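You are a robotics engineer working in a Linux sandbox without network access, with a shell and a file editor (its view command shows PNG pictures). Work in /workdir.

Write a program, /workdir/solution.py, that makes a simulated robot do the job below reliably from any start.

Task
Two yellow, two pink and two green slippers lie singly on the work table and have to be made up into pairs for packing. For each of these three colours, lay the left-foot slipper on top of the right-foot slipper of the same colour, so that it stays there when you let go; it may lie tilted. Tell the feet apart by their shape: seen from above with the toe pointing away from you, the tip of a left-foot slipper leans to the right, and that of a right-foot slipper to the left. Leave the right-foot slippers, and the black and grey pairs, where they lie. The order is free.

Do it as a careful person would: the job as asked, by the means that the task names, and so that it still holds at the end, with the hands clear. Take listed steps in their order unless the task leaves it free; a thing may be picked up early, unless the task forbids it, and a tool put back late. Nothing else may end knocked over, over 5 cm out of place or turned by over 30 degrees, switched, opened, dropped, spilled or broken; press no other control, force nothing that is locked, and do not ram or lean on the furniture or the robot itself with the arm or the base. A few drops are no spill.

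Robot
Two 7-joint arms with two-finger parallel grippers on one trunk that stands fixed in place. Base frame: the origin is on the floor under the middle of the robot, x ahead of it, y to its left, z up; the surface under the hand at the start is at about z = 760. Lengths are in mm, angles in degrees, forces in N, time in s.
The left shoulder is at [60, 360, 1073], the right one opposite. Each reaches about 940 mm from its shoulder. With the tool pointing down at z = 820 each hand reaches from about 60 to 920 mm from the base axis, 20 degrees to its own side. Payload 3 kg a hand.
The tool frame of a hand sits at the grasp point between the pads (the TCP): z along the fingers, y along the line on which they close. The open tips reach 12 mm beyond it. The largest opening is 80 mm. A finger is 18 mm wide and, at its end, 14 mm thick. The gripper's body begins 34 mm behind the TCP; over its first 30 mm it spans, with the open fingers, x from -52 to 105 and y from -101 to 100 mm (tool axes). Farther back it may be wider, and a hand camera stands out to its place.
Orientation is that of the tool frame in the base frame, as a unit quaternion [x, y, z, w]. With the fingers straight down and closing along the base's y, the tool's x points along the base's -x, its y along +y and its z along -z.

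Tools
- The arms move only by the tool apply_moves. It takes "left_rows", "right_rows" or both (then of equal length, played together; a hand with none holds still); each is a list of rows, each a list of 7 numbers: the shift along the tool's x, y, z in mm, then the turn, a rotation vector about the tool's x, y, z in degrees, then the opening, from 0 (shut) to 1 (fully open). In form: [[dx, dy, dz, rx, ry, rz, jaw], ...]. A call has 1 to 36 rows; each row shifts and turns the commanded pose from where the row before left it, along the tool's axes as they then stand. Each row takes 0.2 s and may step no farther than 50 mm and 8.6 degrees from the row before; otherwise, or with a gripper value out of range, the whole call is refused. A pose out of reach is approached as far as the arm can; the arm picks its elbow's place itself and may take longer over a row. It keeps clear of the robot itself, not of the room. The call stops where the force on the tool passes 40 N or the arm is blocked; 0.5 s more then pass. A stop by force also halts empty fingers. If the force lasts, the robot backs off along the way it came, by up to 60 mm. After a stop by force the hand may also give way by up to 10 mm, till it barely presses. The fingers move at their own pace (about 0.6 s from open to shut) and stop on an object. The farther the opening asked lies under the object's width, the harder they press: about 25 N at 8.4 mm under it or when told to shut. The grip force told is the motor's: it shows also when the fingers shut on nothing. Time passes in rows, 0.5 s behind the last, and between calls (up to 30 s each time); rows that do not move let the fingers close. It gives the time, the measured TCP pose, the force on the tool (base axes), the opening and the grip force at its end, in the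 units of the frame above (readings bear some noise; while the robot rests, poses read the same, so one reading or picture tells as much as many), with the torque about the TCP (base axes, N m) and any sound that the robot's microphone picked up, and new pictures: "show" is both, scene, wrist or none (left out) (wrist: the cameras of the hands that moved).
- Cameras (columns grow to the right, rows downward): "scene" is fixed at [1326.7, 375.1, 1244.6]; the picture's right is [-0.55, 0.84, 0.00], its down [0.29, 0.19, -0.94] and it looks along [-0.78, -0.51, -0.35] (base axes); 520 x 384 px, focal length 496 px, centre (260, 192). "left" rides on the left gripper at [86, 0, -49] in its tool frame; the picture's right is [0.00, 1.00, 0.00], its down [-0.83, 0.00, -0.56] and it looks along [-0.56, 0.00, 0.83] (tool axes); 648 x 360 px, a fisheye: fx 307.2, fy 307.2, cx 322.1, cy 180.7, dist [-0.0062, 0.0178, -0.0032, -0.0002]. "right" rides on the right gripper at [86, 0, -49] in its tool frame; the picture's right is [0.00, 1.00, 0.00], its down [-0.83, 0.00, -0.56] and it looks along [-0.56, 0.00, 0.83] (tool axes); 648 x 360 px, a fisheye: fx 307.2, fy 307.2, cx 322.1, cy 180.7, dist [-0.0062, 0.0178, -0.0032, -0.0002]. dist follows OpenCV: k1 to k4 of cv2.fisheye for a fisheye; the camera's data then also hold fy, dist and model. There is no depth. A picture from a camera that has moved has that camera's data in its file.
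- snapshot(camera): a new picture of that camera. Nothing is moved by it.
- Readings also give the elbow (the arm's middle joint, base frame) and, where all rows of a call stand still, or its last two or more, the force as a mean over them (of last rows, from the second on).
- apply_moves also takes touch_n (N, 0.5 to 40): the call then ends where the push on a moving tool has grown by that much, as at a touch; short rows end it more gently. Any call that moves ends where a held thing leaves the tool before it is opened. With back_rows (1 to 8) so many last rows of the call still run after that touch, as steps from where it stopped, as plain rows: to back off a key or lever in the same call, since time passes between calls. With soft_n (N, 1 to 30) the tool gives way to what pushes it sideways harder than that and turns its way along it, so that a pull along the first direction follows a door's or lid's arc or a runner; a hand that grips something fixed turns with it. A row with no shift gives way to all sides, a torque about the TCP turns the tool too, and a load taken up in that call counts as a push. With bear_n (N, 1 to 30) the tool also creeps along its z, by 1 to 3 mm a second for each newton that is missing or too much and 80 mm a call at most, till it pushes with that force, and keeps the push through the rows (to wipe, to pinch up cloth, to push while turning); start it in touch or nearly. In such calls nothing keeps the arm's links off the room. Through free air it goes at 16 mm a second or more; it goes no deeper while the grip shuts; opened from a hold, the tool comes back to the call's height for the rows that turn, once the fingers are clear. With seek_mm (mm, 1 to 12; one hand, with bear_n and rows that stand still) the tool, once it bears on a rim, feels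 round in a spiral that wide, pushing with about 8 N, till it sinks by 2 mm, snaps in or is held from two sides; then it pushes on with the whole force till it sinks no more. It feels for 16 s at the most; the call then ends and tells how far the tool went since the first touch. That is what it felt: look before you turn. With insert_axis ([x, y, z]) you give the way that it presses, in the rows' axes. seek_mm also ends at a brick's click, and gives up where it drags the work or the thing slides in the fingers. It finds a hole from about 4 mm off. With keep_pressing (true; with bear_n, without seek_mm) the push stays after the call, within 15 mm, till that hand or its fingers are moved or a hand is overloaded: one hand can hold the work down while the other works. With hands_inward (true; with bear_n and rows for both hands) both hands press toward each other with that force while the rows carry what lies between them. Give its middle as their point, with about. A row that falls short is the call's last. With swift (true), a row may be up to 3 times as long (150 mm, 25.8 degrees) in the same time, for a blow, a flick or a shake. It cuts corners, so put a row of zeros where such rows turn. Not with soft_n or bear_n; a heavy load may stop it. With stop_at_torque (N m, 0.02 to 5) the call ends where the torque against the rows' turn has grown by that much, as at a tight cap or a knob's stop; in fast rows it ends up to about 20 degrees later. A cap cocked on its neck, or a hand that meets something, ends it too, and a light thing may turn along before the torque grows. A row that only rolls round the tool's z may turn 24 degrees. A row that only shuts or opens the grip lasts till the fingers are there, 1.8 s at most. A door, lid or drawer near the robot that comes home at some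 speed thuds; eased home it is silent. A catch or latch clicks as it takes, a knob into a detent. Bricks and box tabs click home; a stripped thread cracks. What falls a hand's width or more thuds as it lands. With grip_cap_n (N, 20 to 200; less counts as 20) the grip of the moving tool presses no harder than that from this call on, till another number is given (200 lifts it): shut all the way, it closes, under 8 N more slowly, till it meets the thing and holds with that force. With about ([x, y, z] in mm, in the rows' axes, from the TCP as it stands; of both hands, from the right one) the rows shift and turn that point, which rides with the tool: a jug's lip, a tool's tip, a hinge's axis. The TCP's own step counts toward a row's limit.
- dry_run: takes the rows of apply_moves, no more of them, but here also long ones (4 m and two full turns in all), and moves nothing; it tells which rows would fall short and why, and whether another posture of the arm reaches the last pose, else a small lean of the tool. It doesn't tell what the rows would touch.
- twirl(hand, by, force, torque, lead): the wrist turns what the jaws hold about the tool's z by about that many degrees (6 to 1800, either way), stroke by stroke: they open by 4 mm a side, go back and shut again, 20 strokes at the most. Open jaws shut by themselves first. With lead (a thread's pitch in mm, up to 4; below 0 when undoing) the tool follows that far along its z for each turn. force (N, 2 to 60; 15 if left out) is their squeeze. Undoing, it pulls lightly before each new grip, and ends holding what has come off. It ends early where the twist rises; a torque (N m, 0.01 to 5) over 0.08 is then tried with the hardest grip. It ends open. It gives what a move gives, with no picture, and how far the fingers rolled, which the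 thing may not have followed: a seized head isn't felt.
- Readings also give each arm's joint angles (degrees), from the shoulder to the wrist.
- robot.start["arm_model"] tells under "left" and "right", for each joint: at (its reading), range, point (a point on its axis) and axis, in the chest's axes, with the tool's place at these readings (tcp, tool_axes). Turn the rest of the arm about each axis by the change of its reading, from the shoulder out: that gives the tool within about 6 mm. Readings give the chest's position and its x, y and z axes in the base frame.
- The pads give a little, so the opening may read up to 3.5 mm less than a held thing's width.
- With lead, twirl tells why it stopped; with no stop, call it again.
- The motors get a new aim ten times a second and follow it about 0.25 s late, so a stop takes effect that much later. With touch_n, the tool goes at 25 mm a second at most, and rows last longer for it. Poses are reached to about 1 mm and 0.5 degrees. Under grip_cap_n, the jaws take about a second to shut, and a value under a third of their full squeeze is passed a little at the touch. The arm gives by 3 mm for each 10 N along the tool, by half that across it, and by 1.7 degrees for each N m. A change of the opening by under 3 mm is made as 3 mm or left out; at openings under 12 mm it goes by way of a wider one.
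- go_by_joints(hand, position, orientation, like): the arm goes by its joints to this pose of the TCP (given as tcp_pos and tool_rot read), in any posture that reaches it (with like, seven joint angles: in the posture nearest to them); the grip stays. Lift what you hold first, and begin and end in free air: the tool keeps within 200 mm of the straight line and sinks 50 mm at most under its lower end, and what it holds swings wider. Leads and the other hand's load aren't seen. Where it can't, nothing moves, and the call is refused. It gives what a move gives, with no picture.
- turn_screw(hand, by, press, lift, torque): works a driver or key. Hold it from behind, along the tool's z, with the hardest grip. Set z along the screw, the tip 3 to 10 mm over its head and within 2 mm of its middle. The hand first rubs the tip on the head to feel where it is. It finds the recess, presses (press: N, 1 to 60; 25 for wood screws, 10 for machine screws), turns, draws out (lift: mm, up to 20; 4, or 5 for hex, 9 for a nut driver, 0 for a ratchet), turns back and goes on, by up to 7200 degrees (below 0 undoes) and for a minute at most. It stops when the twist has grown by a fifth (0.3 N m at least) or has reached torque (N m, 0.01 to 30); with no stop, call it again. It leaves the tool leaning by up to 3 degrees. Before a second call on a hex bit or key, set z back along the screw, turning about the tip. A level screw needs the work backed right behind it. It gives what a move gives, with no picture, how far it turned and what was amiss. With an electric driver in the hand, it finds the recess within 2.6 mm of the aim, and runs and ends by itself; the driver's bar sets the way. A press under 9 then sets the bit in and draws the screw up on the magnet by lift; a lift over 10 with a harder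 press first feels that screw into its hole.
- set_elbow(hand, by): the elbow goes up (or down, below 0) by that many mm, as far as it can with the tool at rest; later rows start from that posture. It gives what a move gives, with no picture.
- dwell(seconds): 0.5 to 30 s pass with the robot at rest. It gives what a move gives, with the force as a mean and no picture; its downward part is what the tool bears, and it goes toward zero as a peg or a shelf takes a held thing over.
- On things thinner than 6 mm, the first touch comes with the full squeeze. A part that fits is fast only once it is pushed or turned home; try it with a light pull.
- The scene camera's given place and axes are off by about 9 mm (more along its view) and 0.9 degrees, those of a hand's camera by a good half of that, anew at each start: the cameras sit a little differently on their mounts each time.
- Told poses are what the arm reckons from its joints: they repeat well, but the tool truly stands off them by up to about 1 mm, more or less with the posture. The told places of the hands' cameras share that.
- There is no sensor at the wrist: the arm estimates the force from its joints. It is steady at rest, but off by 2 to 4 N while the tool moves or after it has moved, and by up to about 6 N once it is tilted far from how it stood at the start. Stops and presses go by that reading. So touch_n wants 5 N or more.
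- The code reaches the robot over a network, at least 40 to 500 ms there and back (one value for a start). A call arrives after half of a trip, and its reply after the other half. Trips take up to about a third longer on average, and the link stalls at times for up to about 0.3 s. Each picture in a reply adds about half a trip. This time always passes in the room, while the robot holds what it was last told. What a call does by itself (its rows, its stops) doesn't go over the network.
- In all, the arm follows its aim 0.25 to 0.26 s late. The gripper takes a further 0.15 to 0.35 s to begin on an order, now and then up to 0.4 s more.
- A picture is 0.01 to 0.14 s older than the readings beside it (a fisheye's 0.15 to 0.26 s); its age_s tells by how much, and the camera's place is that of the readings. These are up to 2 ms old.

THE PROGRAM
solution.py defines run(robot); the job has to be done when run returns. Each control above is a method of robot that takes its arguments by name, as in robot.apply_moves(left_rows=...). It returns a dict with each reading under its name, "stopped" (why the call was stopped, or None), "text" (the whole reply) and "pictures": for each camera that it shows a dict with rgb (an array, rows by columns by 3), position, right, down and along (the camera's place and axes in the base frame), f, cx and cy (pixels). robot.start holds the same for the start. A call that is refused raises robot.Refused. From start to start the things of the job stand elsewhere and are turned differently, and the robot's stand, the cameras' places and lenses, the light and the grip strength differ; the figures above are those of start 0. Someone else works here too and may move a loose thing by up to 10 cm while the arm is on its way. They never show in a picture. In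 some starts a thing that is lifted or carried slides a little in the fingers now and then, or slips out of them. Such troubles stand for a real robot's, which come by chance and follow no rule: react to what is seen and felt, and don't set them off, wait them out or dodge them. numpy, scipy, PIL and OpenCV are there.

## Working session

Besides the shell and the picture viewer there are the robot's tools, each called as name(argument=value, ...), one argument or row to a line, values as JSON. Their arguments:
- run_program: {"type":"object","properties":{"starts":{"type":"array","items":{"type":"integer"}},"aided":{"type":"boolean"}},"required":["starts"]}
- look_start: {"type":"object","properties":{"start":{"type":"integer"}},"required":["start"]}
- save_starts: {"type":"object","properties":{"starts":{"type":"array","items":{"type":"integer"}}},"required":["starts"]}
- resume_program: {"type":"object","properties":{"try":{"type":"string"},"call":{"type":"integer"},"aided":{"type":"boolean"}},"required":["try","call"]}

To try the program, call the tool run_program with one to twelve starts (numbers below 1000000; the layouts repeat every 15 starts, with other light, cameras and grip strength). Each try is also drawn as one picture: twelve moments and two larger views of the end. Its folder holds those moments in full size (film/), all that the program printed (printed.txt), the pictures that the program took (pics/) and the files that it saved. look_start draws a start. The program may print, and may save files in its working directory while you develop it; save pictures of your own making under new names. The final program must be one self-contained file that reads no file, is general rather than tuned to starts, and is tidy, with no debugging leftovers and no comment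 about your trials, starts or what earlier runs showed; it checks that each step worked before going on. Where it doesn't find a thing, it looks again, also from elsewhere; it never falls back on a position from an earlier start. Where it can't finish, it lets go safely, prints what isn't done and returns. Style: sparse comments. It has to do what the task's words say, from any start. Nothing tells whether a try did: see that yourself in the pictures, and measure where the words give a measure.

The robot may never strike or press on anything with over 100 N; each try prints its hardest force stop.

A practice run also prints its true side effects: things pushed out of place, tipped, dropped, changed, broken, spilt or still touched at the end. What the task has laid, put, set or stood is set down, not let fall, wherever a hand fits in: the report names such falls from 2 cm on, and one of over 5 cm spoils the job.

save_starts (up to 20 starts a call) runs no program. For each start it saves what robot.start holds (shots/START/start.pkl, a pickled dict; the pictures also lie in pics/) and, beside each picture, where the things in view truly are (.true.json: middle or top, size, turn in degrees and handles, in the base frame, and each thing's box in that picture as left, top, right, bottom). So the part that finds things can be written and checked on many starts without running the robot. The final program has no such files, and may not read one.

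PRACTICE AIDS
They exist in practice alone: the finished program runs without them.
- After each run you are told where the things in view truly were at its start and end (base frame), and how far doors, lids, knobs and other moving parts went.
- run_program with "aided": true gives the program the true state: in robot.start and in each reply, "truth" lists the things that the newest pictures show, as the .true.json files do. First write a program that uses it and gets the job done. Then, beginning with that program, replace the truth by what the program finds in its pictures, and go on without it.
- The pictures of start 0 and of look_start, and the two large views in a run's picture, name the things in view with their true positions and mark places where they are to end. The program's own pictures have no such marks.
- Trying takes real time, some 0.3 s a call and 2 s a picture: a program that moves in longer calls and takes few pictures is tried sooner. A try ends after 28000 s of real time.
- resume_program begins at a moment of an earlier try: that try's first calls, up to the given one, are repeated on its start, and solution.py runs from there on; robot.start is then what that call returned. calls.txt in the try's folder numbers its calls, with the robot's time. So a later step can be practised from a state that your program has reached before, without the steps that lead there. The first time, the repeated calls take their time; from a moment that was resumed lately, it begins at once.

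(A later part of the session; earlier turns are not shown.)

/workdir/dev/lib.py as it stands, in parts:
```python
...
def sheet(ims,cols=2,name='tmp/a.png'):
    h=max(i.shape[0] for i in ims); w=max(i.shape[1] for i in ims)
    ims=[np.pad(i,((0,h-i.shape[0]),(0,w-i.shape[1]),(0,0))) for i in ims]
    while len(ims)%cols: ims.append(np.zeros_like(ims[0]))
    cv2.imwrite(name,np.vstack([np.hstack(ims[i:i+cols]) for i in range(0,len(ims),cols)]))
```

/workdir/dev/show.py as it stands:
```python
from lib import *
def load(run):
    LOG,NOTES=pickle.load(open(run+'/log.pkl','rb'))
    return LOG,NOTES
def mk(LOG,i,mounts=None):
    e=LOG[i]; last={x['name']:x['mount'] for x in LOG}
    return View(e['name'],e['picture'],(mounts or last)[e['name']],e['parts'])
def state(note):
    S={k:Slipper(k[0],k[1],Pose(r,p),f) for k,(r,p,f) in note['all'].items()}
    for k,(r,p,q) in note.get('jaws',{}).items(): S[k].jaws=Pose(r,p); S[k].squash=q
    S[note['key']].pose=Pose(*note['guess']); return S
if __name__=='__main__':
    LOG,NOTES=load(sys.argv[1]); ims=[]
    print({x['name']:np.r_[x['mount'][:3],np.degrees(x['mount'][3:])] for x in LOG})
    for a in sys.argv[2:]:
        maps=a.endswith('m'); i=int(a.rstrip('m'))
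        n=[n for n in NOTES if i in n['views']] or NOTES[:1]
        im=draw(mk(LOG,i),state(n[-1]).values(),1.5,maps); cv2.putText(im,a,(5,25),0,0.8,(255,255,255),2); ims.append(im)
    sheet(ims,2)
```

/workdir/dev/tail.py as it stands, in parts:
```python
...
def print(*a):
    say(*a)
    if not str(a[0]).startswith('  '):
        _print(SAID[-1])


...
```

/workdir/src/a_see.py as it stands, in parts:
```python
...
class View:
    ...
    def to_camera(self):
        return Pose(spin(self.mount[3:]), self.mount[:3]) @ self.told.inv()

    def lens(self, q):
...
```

```bash
cd /workdir && grep -v " [gp][-+]1 " runs/011_start9/said.txt | cut -c1-200 | tail -32; echo; grep -B6 -A3 "fell short" runs/011_start2/said.txt | cut -c1-250; python - <<'EOF'
import sys; sys.path.insert(0,'dev')
from show import *
for run in ('runs/011_start9','runs/011_start2'):
    LOG,_=load(run); last=None
    for i,e in enumerate(LOG):
        st=e['state']
        if e['name']=='left': print(i,round(e['t']),st['left_tcp_pos'],st['left_joint angles'],st['left_elbow'])
    print()
EOF
tail -12 runs/011_start9/calls.txt; ls runs/011_start9/pics | tail -3
```

```text
   off 0.79 0.09 4.1 0.30
   stack [-27.6   5.9  98.2] [ -1.4 -18.4   0. ]
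yellow left 1 30 1 16
   t 127 v25 y+1 share 0.91 seen 272 moved 0.4 err [-0.2 -0.2  0.2] yaw 0.5 tilt 0.0/0.0
   t 127 v25 y-1 share 0.86 seen 253 moved 0.7 err [-0.7 -1.4  0.1] yaw 0.1 tilt 0.0/0.0
   t 135 v27 y+1 share 0.90 seen 187 moved 38.6 err [-0.1 -0.1  0.2] yaw -0.1 tilt 0.0/0.0
   t 135 v27 y-1 share 0.88 seen 221 moved 0.2 err [-0.8 -1.5 -0. ] yaw 0.1 tilt 0.0/0.0
a yellow slipper has been moved
   t 175 v29 y-1 share 0.84 seen 462 moved 0.7 err [-0.9 -2.  -0.1] yaw 0.0 tilt 0.0/0.0
   t 175 v29 y+1 share 0.85 seen 486 moved 1.3 err [-0.3 -0.4  0. ] yaw 0.3 tilt 0.0/0.0
yellow left 1 30 1 9
   t 185 v36 y+1 share 0.90 seen 267 moved 0.5 err [-0.2 -0.2  0.1] yaw 0.2 tilt 0.0/0.0
   t 185 v36 y-1 share 0.84 seen 276 moved 0.7 err [-0.9 -1.6 -0.3] yaw 0.2 tilt 0.0/0.0
   t 193 v38 y+1 share 0.91 seen 186 moved 0.6 err [-0.3 -0.6  0.1] yaw 0.1 tilt 0.0/0.0
   t 193 v38 y-1 share 0.88 seen 231 moved 0.7 err [-1.  -2.  -0.1] yaw 0.0 tilt 0.0/0.0
   t 198 v40 y+1 share 0.90 seen 142 moved 0.3 err [-0.3 -0.8  0.1] yaw 0.1 tilt 0.0/0.0
   t 198 v40 y-1 share 0.87 seen 171 moved 0.2 err [-1.  -2.1 -0.2] yaw 0.0 tilt 0.0/0.0
   t 209 v42 y+1 share 0.93 seen 194 moved 4.3 err [-1.  -0.7 -2. ] yaw -1.0 tilt 2.4/3.0
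   t 209 v42 y-1 share 0.89 seen 285 moved 0.4 err [-1. -2.  0.] yaw -0.0 tilt 0.0/0.0
   off 8.2 102.1 28.6 0.30
   t 219 v45 y+1 share 0.89 seen 179 moved 3.1 err [-1.  -1.6 -1.5] yaw -1.0 tilt 20.0/19.0
   t 219 v45 y-1 share 0.93 seen 155 moved 0.8 err [-1.1 -2.2 -0.1] yaw 0.2 tilt 0.0/0.0
   off 5.4 0.46 15.9 0.31
   t 224 stop: stopped in row 6 (left hand): the force on the tool changed by as much as was asked; the commanded pose now lies on the row's line, as far along as the tool got
   t 225 v48 y+1 share 0.94 seen 157 moved 2.1 err [-0.6 -1.2 -1. ] yaw -0.6 tilt 19.6/19.0
   t 225 v48 y-1 share 0.93 seen 135 moved 1.6 err [-1.4 -2.2 -0. ] yaw -0.0 tilt 0.0/0.0
   off 3.4 0.10 4.1 0.31
the left hand fell short of its goal
the left hand fell short of its goal
green pair: done
yellow pair: done
pink pair: NOT done

   t 163 v40 y-1 share 0.93 seen 176 moved 0.6 err [-0.6 -0.   0. ] yaw -0.6 tilt 0.0/0.0
   off 3.9 2.1 16.3 0.32
   t 168 stop: stopped in row 6 (left hand): the force on the tool changed by as much as was asked; the commanded pose now lies on the row's line, as far along as the tool got
   t 169 v43 y+1 share 0.84 seen 164 moved 4.3 err [-2.2 -3.9 -1.7] yaw -3.9 tilt 18.6/20.0
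   t 169 v43 y-1 share 0.92 seen 171 moved 2.8 err [ 0.2 -1.1  0.1] yaw -0.4 tilt 0.0/0.0
   off 0.74 0.41 5.4 0.32
the left hand fell short of its goal
   t 212 v46 g-1 share 0.86 seen 356 moved 1.5 err [-1.1 -1.6  0.2] yaw 0.2 tilt 0.0/0.0
   t 212 v46 g+1 share 0.83 seen 499 moved 1.9 err [-0.7 -0.5 -0.8] yaw 1.2 tilt 19.3/20.0
   t 212 v46 y-1 share 0.85 seen 321 moved 0.9 err [-0.3  0.4 -0.1] yaw -0.3 tilt 0.0/0.0
0 12 [416.1, 150.1, 1094.5] [44.0, -33.7, -9.7, 152.0, -23.6, 47.1, -130.7] [-7.8, 444.9, 1381.2]
1 16 [706.3, 149.5, 1077.0] [33.6, 10.5, -17.2, 118.3, -32.0, 15.3, -134.0] [185.9, 306.1, 1368.9]
4 37 [445.0, 391.1, 1109.4] [16.1, -32.7, -20.1, 143.2, -6.3, 67.2, -78.7] [-33.1, 417.0, 1380.8]
8 56 [717.2, 94.4, 1152.3] [27.3, 20.3, -11.0, 83.5, 21.6, 65.7, -59.4] [232.1, 288.9, 1340.7]
10 64 [717.2, 94.3, 1152.3] [27.3, 20.3, -10.9, 83.5, 21.6, 65.7, -59.4] [232.1, 288.9, 1340.7]
12 69 [717.2, 94.4, 1152.3] [27.3, 20.3, -10.9, 83.5, 21.6, 65.7, -59.4] [232.1, 288.9, 1340.7]
14 80 [717.2, 94.3, 1152.3] [27.3, 20.3, -10.9, 83.5, 21.6, 65.7, -59.4] [232.1, 288.9, 1340.7]
17 93 [717.2, 94.4, 1152.3] [27.2, 20.3, -10.9, 83.5, 21.6, 65.7, -59.4] [232.1, 288.9, 1340.7]
20 99 [717.3, 94.4, 1152.3] [27.2, 20.4, -10.9, 83.5, 21.6, 65.7, -59.4] [232.1, 288.9, 1340.7]
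23 111 [717.3, 94.6, 1152.3] [27.2, 20.3, -10.8, 83.5, 21.6, 65.7, -59.4] [232.1, 288.9, 1340.7]
25 127 [459.1, -206.1, 1031.7] [45.6, 20.4, 15.5, 103.6, -48.3, 46.7, -93.2] [173.0, 212.9, 1342.0]
27 135 [492.7, -170.7, 889.1] [46.9, 33.3, 9.4, 102.4, -52.2, 43.7, -91.0] [215.0, 174.0, 1291.9]
29 150 [416.5, 150.4, 1093.5] [42.4, -33.6, -8.3, 152.3, -22.3, 46.4, -131.8] [-11.0, 441.2, 1381.0]
30 155 [705.3, 149.4, 1076.2] [32.0, 10.4, -15.5, 118.2, -33.2, 16.0, -133.2] [186.1, 306.9, 1369.0]
33 175 [445.9, 391.2, 1107.8] [13.5, -32.2, -18.0, 143.5, -4.9, 66.4, -80.0] [-33.2, 409.0, 1382.0]
36 185 [419.5, -202.6, 1032.6] [44.5, 16.9, 19.5, 108.3, -48.9, 47.8, -89.7] [159.1, 224.0, 1352.9]
38 193 [454.0, -165.6, 889.2] [44.1, 30.3, 15.0, 107.8, -55.6, 45.1, -86.0] [209.1, 186.2, 1305.9]
40 198 [454.6, -166.7, 834.8] [45.6, 36.5, 12.9, 105.9, -60.0, 42.2, -81.2] [223.8, 167.0, 1278.9]
42 209 [472.8, -162.5, 854.1] [44.1, 35.1, 13.1, 105.3, -59.0, 42.8, -84.0] [225.0, 174.0, 1285.0]
45 219 [434.8, -261.7, 887.6] [58.9, 41.5, 10.1, 92.0, -72.7, 56.1, -72.2] [187.3, 121.1, 1255.9]
48 225 [434.7, -261.4, 864.5] [58.7, 43.4, 9.7, 92.0, -74.1, 53.7, -69.8] [191.9, 117.0, 1247.1]

0 12 [415.4, 149.8, 1093.8] [58.6, -36.0, -23.0, 151.3, -34.0, 50.9, -122.8] [23.1, 483.0, 1373.1]
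1 16 [706.5, 149.1, 1076.6] [52.9, 12.4, -36.6, 119.1, -20.9, 13.7, -142.0] [179.1, 283.8, 1366.9]
4 36 [445.0, 391.3, 1107.7] [29.5, -36.2, -31.6, 143.0, -14.2, 68.3, -71.9] [-32.2, 462.0, 1368.9]
8 54 [701.3, 176.9, 1129.5] [41.7, 20.8, -37.4, 88.3, 33.7, 75.3, -92.3] [223.0, 282.2, 1345.1]
10 61 [701.3, 176.9, 1129.5] [41.7, 20.8, -37.4, 88.3, 33.7, 75.3, -92.3] [223.0, 282.2, 1345.1]
12 66 [701.3, 177.0, 1129.5] [41.7, 20.8, -37.4, 88.3, 33.7, 75.3, -92.3] [223.0, 282.2, 1345.1]
14 77 [701.3, 177.0, 1129.5] [41.7, 20.8, -37.4, 88.3, 33.6, 75.3, -92.3] [223.0, 282.2, 1345.1]
17 88 [701.3, 176.9, 1129.5] [41.6, 20.8, -37.3, 88.3, 33.6, 75.2, -92.3] [223.0, 282.2, 1345.1]
20 93 [701.4, 177.0, 1129.5] [41.6, 20.8, -37.3, 88.3, 33.6, 75.2, -92.3] [223.0, 282.2, 1345.1]
23 98 [701.4, 177.0, 1129.4] [41.6, 20.8, -37.3, 88.3, 33.6, 75.2, -92.3] [223.0, 282.2, 1345.1]
26 103 [701.4, 177.0, 1129.4] [41.6, 20.8, -37.3, 88.3, 33.6, 75.2, -92.3] [223.0, 282.2, 1345.1]
29 115 [701.4, 177.1, 1129.5] [41.6, 20.8, -37.3, 88.3, 33.6, 75.2, -92.3] [223.0, 282.2, 1345.1]
31 130 [383.3, -143.6, 1031.5] [60.1, 5.7, 2.8, 122.5, -45.6, 44.2, -86.5] [113.0, 260.1, 1379.0]
33 137 [417.2, -106.3, 889.7] [60.2, 20.2, -3.2, 122.7, -49.9, 37.9, -82.8] [157.0, 200.0, 1341.0]
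35 142 [417.2, -106.8, 834.4] [60.5, 27.3, -4.1, 120.8, -53.9, 34.1, -77.6] [173.0, 172.9, 1316.1]
37 152 [434.4, -102.7, 854.4] [60.1, 25.4, -5.4, 120.8, -52.6, 34.3, -81.1] [171.1, 182.0, 1323.1]
40 163 [413.6, -236.8, 886.3] [53.1, 38.9, 10.7, 90.1, -23.4, 55.3, -114.0] [205.0, 141.9, 1268.0]
43 169 [409.7, -236.8, 862.5] [54.1, 39.7, 8.9, 92.8, -21.8, 49.5, -111.6] [205.0, 138.1, 1263.9]
46 188 [416.3, 149.2, 1095.1] [43.1, -33.6, -8.9, 152.0, -22.5, 46.8, -131.5] [-9.0, 443.1, 1381.0]
47 192 [705.1, 150.5, 1076.5] [32.8, 10.3, -16.5, 118.5, -32.8, 15.4, -133.1] [186.3, 307.1, 1370.0]
50 212 [446.5, 392.1, 1110.4] [14.0, -32.0, -18.3, 142.9, -5.2, 67.1, -79.9] [-32.0, 410.0, 1381.9]
54 222 [366.3, 353.1, 1124.9] [16.9, -49.4, -22.0, 152.0, 3.5, 74.6, -88.5] [-112.9, 445.0, 1337.1]
56 232 [366.3, 353.2, 1125.0] [16.9, -49.4, -22.0, 152.0, 3.5, 74.6, -88.5] [-112.9, 445.0, 1337.1]
58 239 [366.3, 353.2, 1125.0] [16.9, -49.4, -22.0, 152.0, 3.5, 74.6, -88.5] [-112.9, 445.0, 1337.1]
60 251 [366.3, 353.1, 1125.0] [16.9, -49.4, -22.0, 152.0, 3.5, 74.6, -88.5] [-112.9, 445.0, 1337.1]
63 261 [366.3, 353.1, 1124.9] [16.9, -49.4, -22.0, 152.0, 3.5, 74.6, -88.5] [-112.9, 445.0, 1337.1]
66 268 [366.3, 353.2, 1125.0] [16.9, -49.4, -22.0, 152.0, 3.5, 74.6, -88.5] [-112.9, 445.0, 1337.1]
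69 281 [366.3, 353.2, 1125.0] [16.9, -49.4, -22.0, 152.0, 3.5, 74.6, -88.5] [-112.9, 445.0, 1337.1]
71 294 [416.1, 149.5, 1095.2] [42.2, -33.7, -8.1, 152.2, -22.0, 46.5, -131.6] [-12.0, 441.2, 1381.1]
72 298 [705.9, 149.8, 1077.9] [31.7, 10.3, -15.3, 118.3, -33.0, 15.6, -133.3] [186.0, 307.9, 1369.9]
75 318 [445.7, 391.3, 1108.9] [13.1, -32.0, -17.5, 143.2, -4.9, 66.9, -80.0] [-31.9, 407.2, 1383.0]

120 220.2 s snapshot
121 221.6 s apply_moves
122 224.0 s apply_moves
123 225.2 s dwell
124 225.5 s snapshot
125 226.0 s snapshot
126 226.5 s snapshot
127 228.2 s apply_moves
128 229.4 s dwell
129 232.2 s apply_moves
130 233.1 s apply_moves
131 234.1 s apply_moves
149_right.png
150_scene.json
150_scene.png
```

View /workdir/runs/011_start9/film.png

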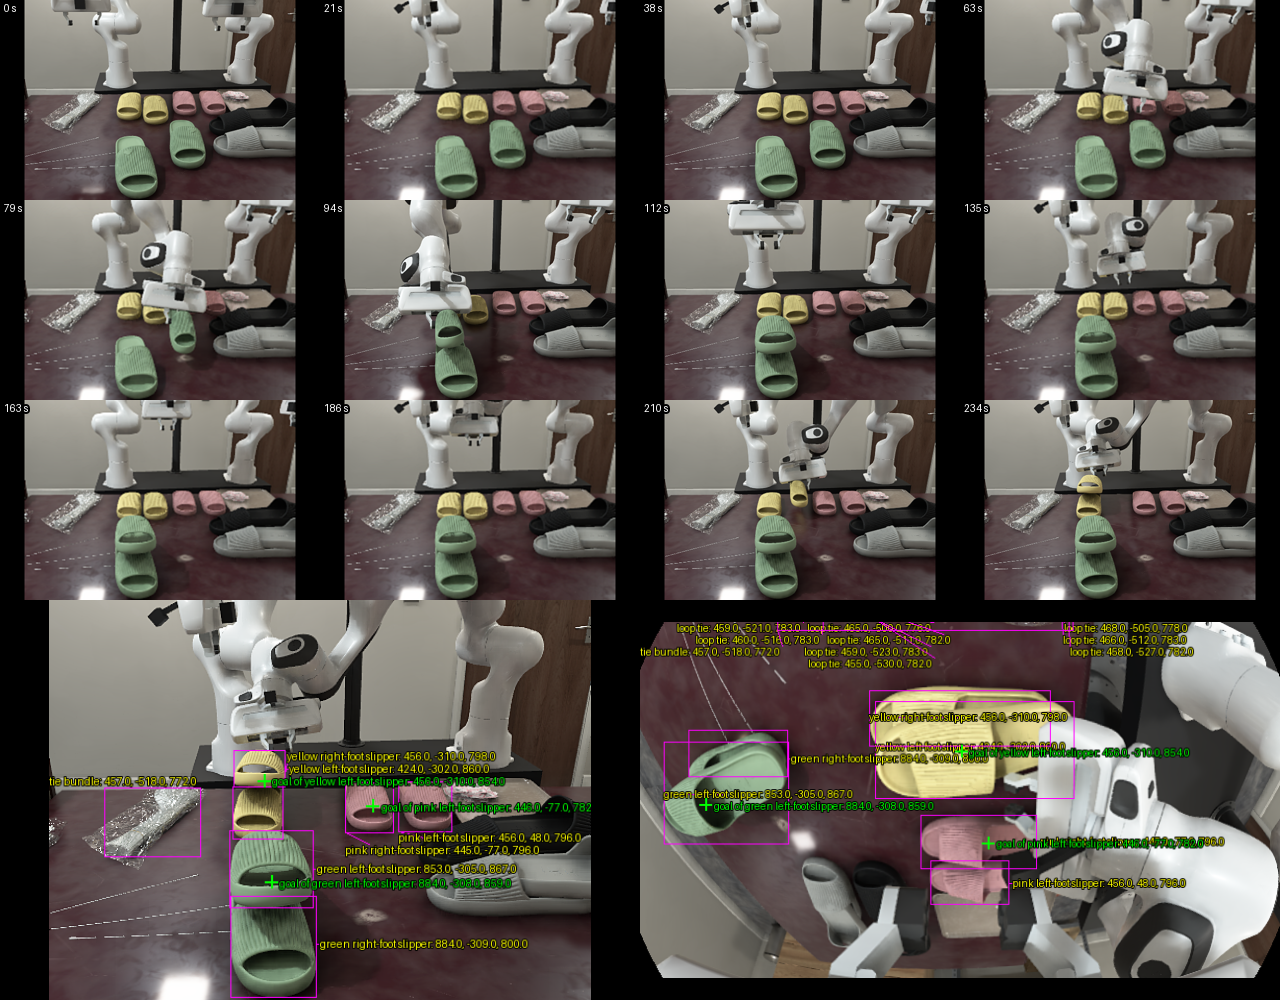

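```bash
cd /workdir && cp solution.py tmp/sol_keep.py && python - <<'EOF'
import json,glob
for s in range(15):
    T={}
    for f in glob.glob(f'shots/{s}/pics/*.true.json')+glob.glob(f'shots/{s+15}/pics/*.true.json')+glob.glob(f'shots/{s+30}/pics/*.true.json'):
        for t in json.load(open(f))['things']: T[t['name']]=t
    print(s,[(n,[int(x) for x in t['centre']],[int(x) for x in t['size']]) for n,t in T.items() if not any(k in n for k in('tie','tag','slipper','bag','tray'))], 'yR',T['yellow right-foot slipper']['centre'])
EOF
cat > solution.py <<'EOF'
def run(robot):
    print(robot.start['text'])
    r=robot.dry_run(left_rows=[[60,0,-50,0,0,0,0.3]])
    print(r['text']); print(r.keys())
    r=robot.apply_moves(left_rows=[[20,0,-17,0,0,0,0.3]]*3)
    print(r['text'], r['stopped'])
EOF
```

```text
0 [] yR [475.0, -198.0, 798.0]
1 [] yR [415.0, -206.0, 798.0]
2 [] yR [385.0, -278.0, 798.0]
3 [] yR [445.0, -337.0, 798.0]
4 [] yR [406.0, -159.0, 798.0]
5 [] yR [423.0, -230.0, 798.0]
6 [] yR [391.0, -297.0, 798.0]
7 [] yR [456.0, -113.0, 798.0]
8 [] yR [384.0, -253.0, 798.0]
9 [] yR [455.0, -309.0, 798.0]
10 [] yR [488.0, -250.0, 798.0]
11 [] yR [424.0, -314.0, 798.0]
12 [] yR [499.0, -192.0, 798.0]
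13 [] yR [416.0, -189.0, 798.0]
14 [] yR [496.0, -230.0, 798.0]
```

resume_program(
  try="011_start9",
  call=130,
)

```text
start 9: the program ran to its end; ended at 234 s after 2 calls; force stops 0; side effects: none; picture: runs/012_start9/film.png
truly, at the start (base frame, mm): yellow left-foot slipper middle [502.0, -209.0, 798.0], turned -92.0 degrees; yellow right-foot slipper middle [455.0, -309.0, 798.0], turned -96.0 degrees; pink left-foot slipper middle [456.0, 48.0, 796.0], turned -95.0 degrees; pink right-foot slipper middle [445.0, -77.0, 796.0], turned -95.0 degrees; green left-foot slipper middle [781.0, -139.0, 800.0], turned -95.0 degrees; green right-foot slipper middle [884.0, -309.0, 800.0], turned -85.0 degrees; loop tie middle [466.0, -512.0, 783.0]; loop tie middle [465.0, -511.0, 782.0]; loop tie middle [460.0, -516.0, 783.0]; loop tie middle [459.0, -521.0, 783.0]; loop tie middle [459.0, -523.0, 783.0]; loop tie middle [458.0, -527.0, 782.0]; loop tie middle [468.0, -505.0, 778.0]; loop tie middle [455.0, -530.0, 782.0]; loop tie middle [465.0, -500.0, 776.0]; black right-foot slipper middle [691.0, 107.0, 801.0], turned -179.0 degrees
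truly, at the end (base frame, mm): yellow left-foot slipper middle [424.0, -302.0, 860.0], turned -96.0 degrees; yellow right-foot slipper middle [456.0, -310.0, 798.0], turned -96.0 degrees; pink left-foot slipper middle [456.0, 48.0, 796.0], turned -95.0 degrees; pink right-foot slipper middle [445.0, -77.0, 796.0], turned -95.0 degrees; green left-foot slipper middle [853.0, -305.0, 867.0], turned -87.0 degrees; green right-foot slipper middle [884.0, -309.0, 800.0], turned -85.0 degrees; loop tie middle [465.0, -500.0, 776.0]; loop tie middle [468.0, -505.0, 778.0]; loop tie middle [465.0, -511.0, 782.0]; loop tie middle [466.0, -512.0, 783.0]; loop tie middle [460.0, -516.0, 783.0]; loop tie middle [459.0, -521.0, 783.0]; loop tie middle [459.0, -523.0, 783.0]; tie bundle middle [457.0, -518.0, 772.0]; loop tie middle [458.0, -527.0, 782.0]; loop tie middle [455.0, -530.0, 782.0]
t: 233.1
left_tcp_pos: [401.6, -263.4, 897.1]
left_tool_rot: [0.91, -0.056, 0.409, -0.053]
left_wrist_force: [0.5, -0.7, -0.5]
left_torque: [0.09, 0.0, 0.18]
left_opening: 25.6
left_finger_force: 0.1
left_joint angles: [60.1, 38.5, 11.5, 95.5, -71.8, 56.7, -70.3]
left_elbow: [175.0, 126.1, 1270.0]
left hand out of reach, approached as far as the arm can: row 1 (row 1: the arm would meet the other arm; short by 31.0 mm and 0.0 degrees)
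right_tcp_pos: [445.2, -391.0, 1109.0]
right_tool_rot: [-0.642, 0.765, 0.029, 0.035]
right_wrist_force: [0.6, 1.4, -2.0]
right_torque: [-0.05, 0.23, -0.06]
right_opening: 26.5
right_finger_force: 0.1
right_joint angles: [-43.5, -36.1, 31.4, 142.1, 24.3, 72.0, -105.4]
right_elbow: [-4.2, -240.2, 1370.0]
left joints allow a turn about the tool's z of: [140.0, -50.0]
chest position: [0.1, 0.1, 1073.1]
chest axes: [[1.0, 0.0, 0.0], [0.0, 1.0, 0.0], [0.0, 0.0, 1.0]]
left hand would fall short: row 1 (row 1: the arm would meet the other arm; short by 78.0 mm and 0.0 degrees; another posture of the arm reaches the last pose)
dict_keys(['stopped', 'text', 'left hand would fall short', 'pictures'])
t: 234.3
left_tcp_pos: [401.6, -263.5, 897.1]
left_tool_rot: [0.91, -0.056, 0.409, -0.053]
left_wrist_force: [0.5, -0.7, -0.5]
left_torque: [0.09, 0.01, 0.18]
left_opening: 25.6
left_finger_force: 0.0
left_joint angles: [60.1, 38.5, 11.5, 95.5, -71.8, 56.7, -70.3]
left_elbow: [175.0, 126.1, 1270.0]
left hand out of reach, approached as far as the arm can: row 1 (row 1: the arm would meet the other arm; short by 26.0 mm and 0.0 degrees)
right_tcp_pos: [445.2, -391.0, 1109.0]
right_tool_rot: [-0.642, 0.765, 0.029, 0.035]
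right_wrist_force: [0.8, 1.6, -1.8]
right_torque: [-0.07, 0.24, -0.05]
right_opening: 26.5
right_finger_force: 0.1
right_joint angles: [-43.5, -36.1, 31.4, 142.1, 24.3, 72.0, -105.4]
right_elbow: [-4.2, -240.2, 1370.0]
left joints allow a turn about the tool's z of: [140.0, -50.0]
chest position: [0.1, 0.1, 1073.1]
chest axes: [[1.0, 0.0, 0.0], [0.0, 1.0, 0.0], [0.0, 0.0, 1.0]] None
```

```bash
cd /workdir && cp tmp/sol_keep.py solution.py && python - <<'EOF'
import sys; sys.path.insert(0,'dev')
from show import *
ims=[]
for run in ('runs/010_start0','runs/011_start7','runs/011_start9'):
  LOG,NOTES=load(run)
  for i in (3,6):
    v=mk(LOG,i); im=cv2.resize(v.rgb[:,:,::-1].astype(np.uint8),None,fx=1.5,fy=1.5)
    for y in range(-1100,-399,100):
        P=np.c_[np.arange(200,1200,10),np.full(100,y),np.full(100,760)]
        q=v.to_camera(P); px=(v.lens(q[q[:,2]>-50])*1.5).astype(np.int32)
        if len(px)>1:
            cv2.polylines(im,[px],False,(0,255,255),1); 
            k=len(px)//2; cv2.putText(im,str(y),tuple(px[k]),0,0.45,(255,255,0),1)
    ims.append(im)
sheet(ims,2)
EOF
```

```text
(no output)
```

View /workdir/tmp/a.png

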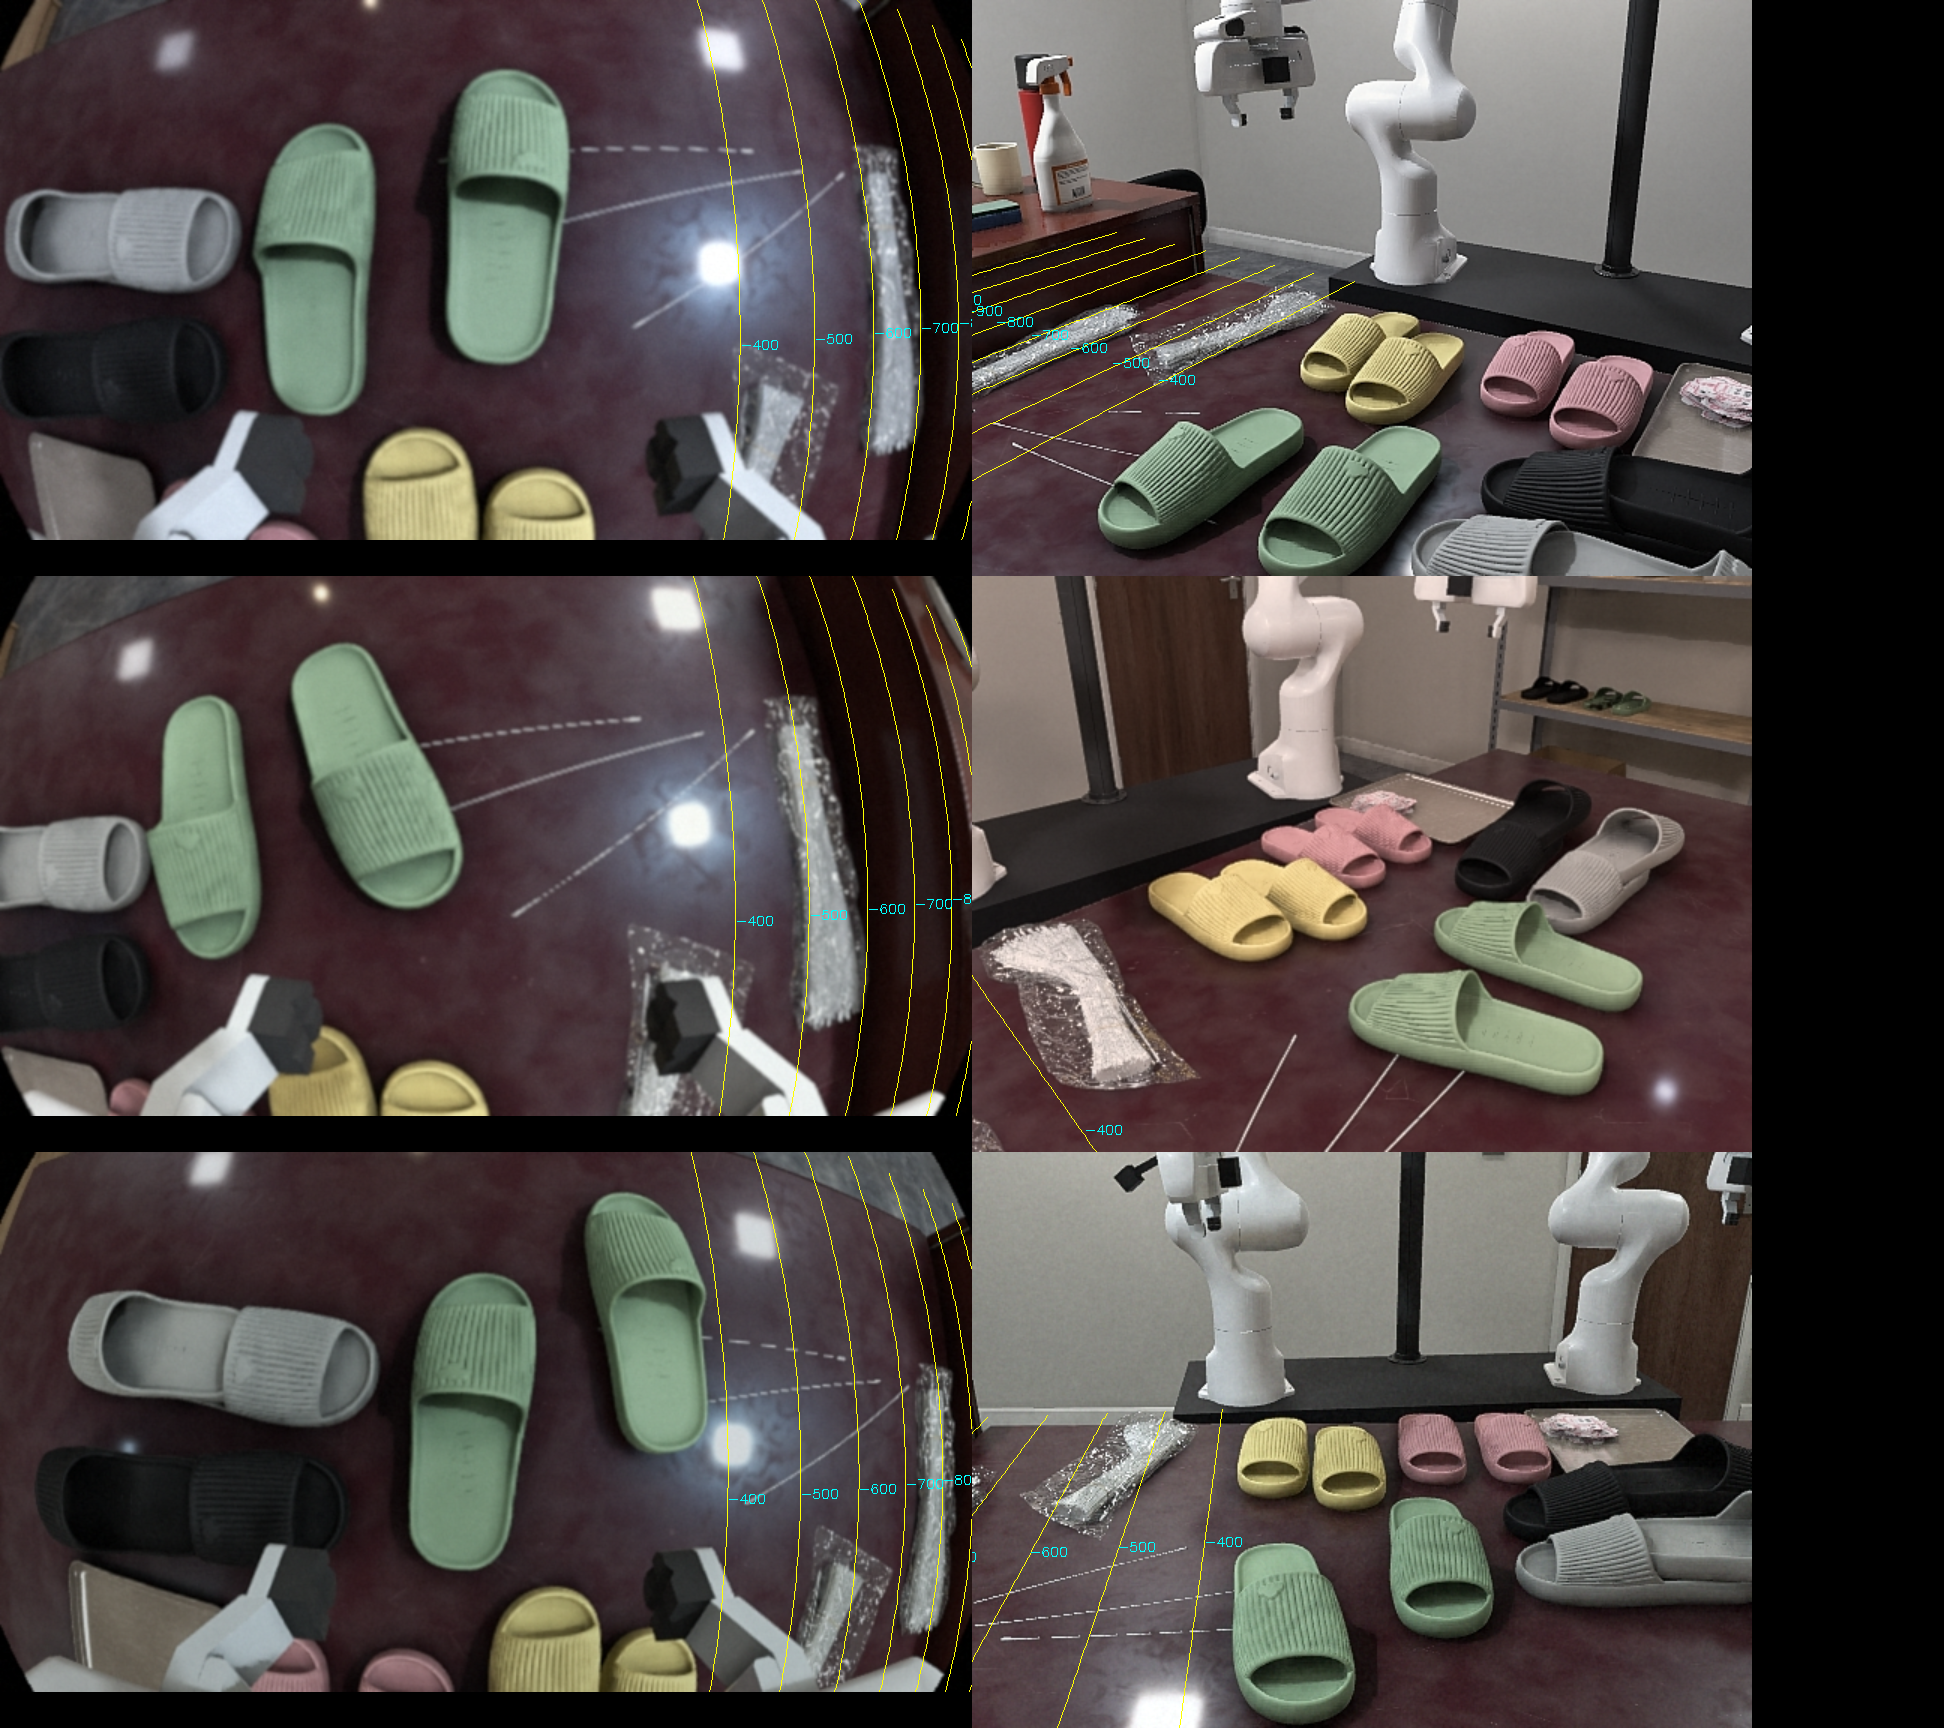

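```bash
cd /workdir && cat > dev/stats.py <<'EOF'
import sys,re,numpy as np,collections
np.set_printoptions(precision=2,suppress=True,linewidth=200)
for run in sys.argv[1:]:
    D=collections.defaultdict(list); st=[]
    for l in open(run+'/said.txt'):
        m=re.match(r'\s+t (\d+) v(\d+) (\w[-+])1 share ([\d.]+) seen (\d+) moved ([\d.]+)(?: err \[(.*)\] yaw (\S+))?',l)
        if m: D[m[3]].append([float(m[4]),int(m[5]),float(m[6])]+([float(x) for x in m[7].split()]+[float(m[8])] if m[7] else [0]*4))
        if 'stack' in l: st.append(re.sub(r'\s+',' ',l.strip()[6:]))
    print(run.split('/')[-1],' '.join(f'{k}{np.array(v)[:,0].min():.2f}/{np.median(np.array(v)[:,0]):.2f} n{np.array(v)[:,1].min():.0f} e{np.abs(np.array(v)[:,3:6]).max():.0f}' for k,v in D.items()))
    print('    ',' | '.join(st))
EOF
python dev/stats.py runs/011_start*; grep -h "off\|stop" runs/011_start{3,4,7,14}/said.txt | cut -c1-40 | paste -sd' ' | sed 's/  */ /g; s/stop: stopped in row/S/g' | fold -w 220
```

```text
011_start14 g+0.81/0.87 n142 e2 g-0.77/0.83 n166 e2 y+0.89/0.92 n134 e2 y-0.85/0.91 n155 e1 p+0.57/0.85 n166 e2 p-0.49/0.60 n147 e3
     [-16.9 4.4 101.4] [179. 19.1 0.5] | [-28.6 6.1 94.7] [ 1.5 -19.2 -2.4] | [-25.4 1.5 88.1] [ -1.1 -19.2 1.9]
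011_start2 g+0.74/0.79 n200 e4 g-0.79/0.86 n139 e2 y+0.76/0.90 n164 e4 y-0.83/0.92 n171 e1 p-0.45/0.58 n134 e3 p+0.49/0.75 n155 e4
     [-27.5 5.2 97.8] [ -0.8 -19.5 0.3] | [-24.8 6.3 87.2] [ -1. -19.4 -2.4]
011_start3 g+0.58/0.78 n138 e4 g-0.74/0.77 n151 e2 y+0.69/0.81 n138 e3 y-0.80/0.82 n73 e1 p+0.65/0.79 n137 e9 p-0.47/0.71 n127 e2
     [-16. 1.5 102.9] [179.7 19.8 -1.6] | [-16.3 -0. 98.5] [-179.7 19.6 -1.8] | [-26.3 9.8 88.8] [ -2.2 -19.8 -0.5]
011_start4 g+0.76/0.84 n203 e2 g-0.84/0.85 n176 e1 y+0.85/0.91 n127 e4 y-0.90/0.91 n150 e2 p+0.63/0.85 n153 e1 p-0.53/0.65 n135 e3
     [-13.8 1.2 103.3] [179.6 20.5 -1.7] | [-29.1 8.1 93.4] [ 0.9 -19.3 -3.3] | [-24.5 4.4 87.6] [ -1.1 -19.2 -0.8]
011_start7 g+0.78/0.89 n172 e2 g-0.71/0.84 n197 e3 y+0.87/0.91 n140 e3 y-0.84/0.92 n171 e1 p+0.65/0.89 n132 e2 p-0.54/0.70 n136 e2
     [ -3.7 -184.2 31.3] [167.7 0. -0.1] | [-15.2 -0. 102.5] [179.3 19.9 -1.6] | [-27.9 6.7 94.2] [ 0.6 -19.2 -1.9] | [-25.4 4.3 87.9] [ -0.6 -19.2 -2.4]
011_start9 g+0.76/0.82 n181 e3 g-0.80/0.84 n169 e2 y+0.85/0.90 n142 e2 y-0.84/0.88 n135 e2 p+0.71/0.71 n631 e1 p-0.66/0.66 n579 e2
     [-27.6 5.9 98.2] [ -1.4 -18.4 0. ]
 off 17.2 156.7 16.7 0.31 off 2.3 1.5 20.5 0.31 off 4.4 0.56 14.4 0.31 t 95 S 6 (right ha off 2.6 0.52 5.7 0.31 off 59.5 136.0 4.5 0.32 off 3.5 1.4 19.2 0.31 off 5.9 0.39 14.9 0.31 t 160 S 6 (right h off 0.47 0.54 7.6 0.
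30 off 3.6 1.1 15.6 0.31 off 0.37 0.42 7.6 0.31 off 2.5 0.09 16.2 0.31 off 0.53 0.11 6.6 0.31 off 50.4 113.0 39.4 0.31 off 6.3 1.6 14.2 0.31 t 244 S 6 (left ha off 2.3 3.7 0.28 0.30 off 67.7 135.6 43.0 0.28 off 5.9 0.54 
14.9 0.29 t 85 S 7 (right ha off 2.3 1.8 3.6 0.29 off 44.6 98.6 41.0 0.29 off 6.4 0.08 15.6 0.29 t 144 S 6 (left ha off 2.9 0.11 3.4 0.29 off 7.0 120.1 27.1 0.28 off 4.6 0.09 16.7 0.29 t 204 S 6 (right h off 1.7 0.06 1.7
 0.29 off 26.5 3.3 51.8 0.30 off 1.3 0.41 16.2 0.31 t 108 S 6 (left ha off 0.35 0.73 0.93 0.32 off 7.4 178.7 16.0 0.31 off 4.9 0.43 13.3 0.31 off 2.8 1.8 5.4 0.32 off 43.8 100.5 38.4 0.31 off 5.6 0.23 15.2 0.31 t 255 S 6
 (left ha off 1.8 1.0 2.9 0.31 off 7.0 120.9 25.4 0.31 off 3.9 1.5 14.9 0.31 t 330 S 6 (right h off 1.3 1.0 4.8 0.30 off 82.2 123.8 47.4 0.30 off 1.2 1.6 14.5 0.31 off 6.5 0.31 14.2 0.30 off 2.9 0.54 6.9 0.30 off 43.4 99
.5 40.2 0.30 off 5.7 0.34 17.5 0.31 t 155 S 6 (left ha off 2.0 0.92 3.2 0.31 off 7.1 123.0 26.0 0.30 off 3.6 1.5 15.4 0.30 t 220 S 6 (right h off 1.2 0.37 3.7 0.30
```

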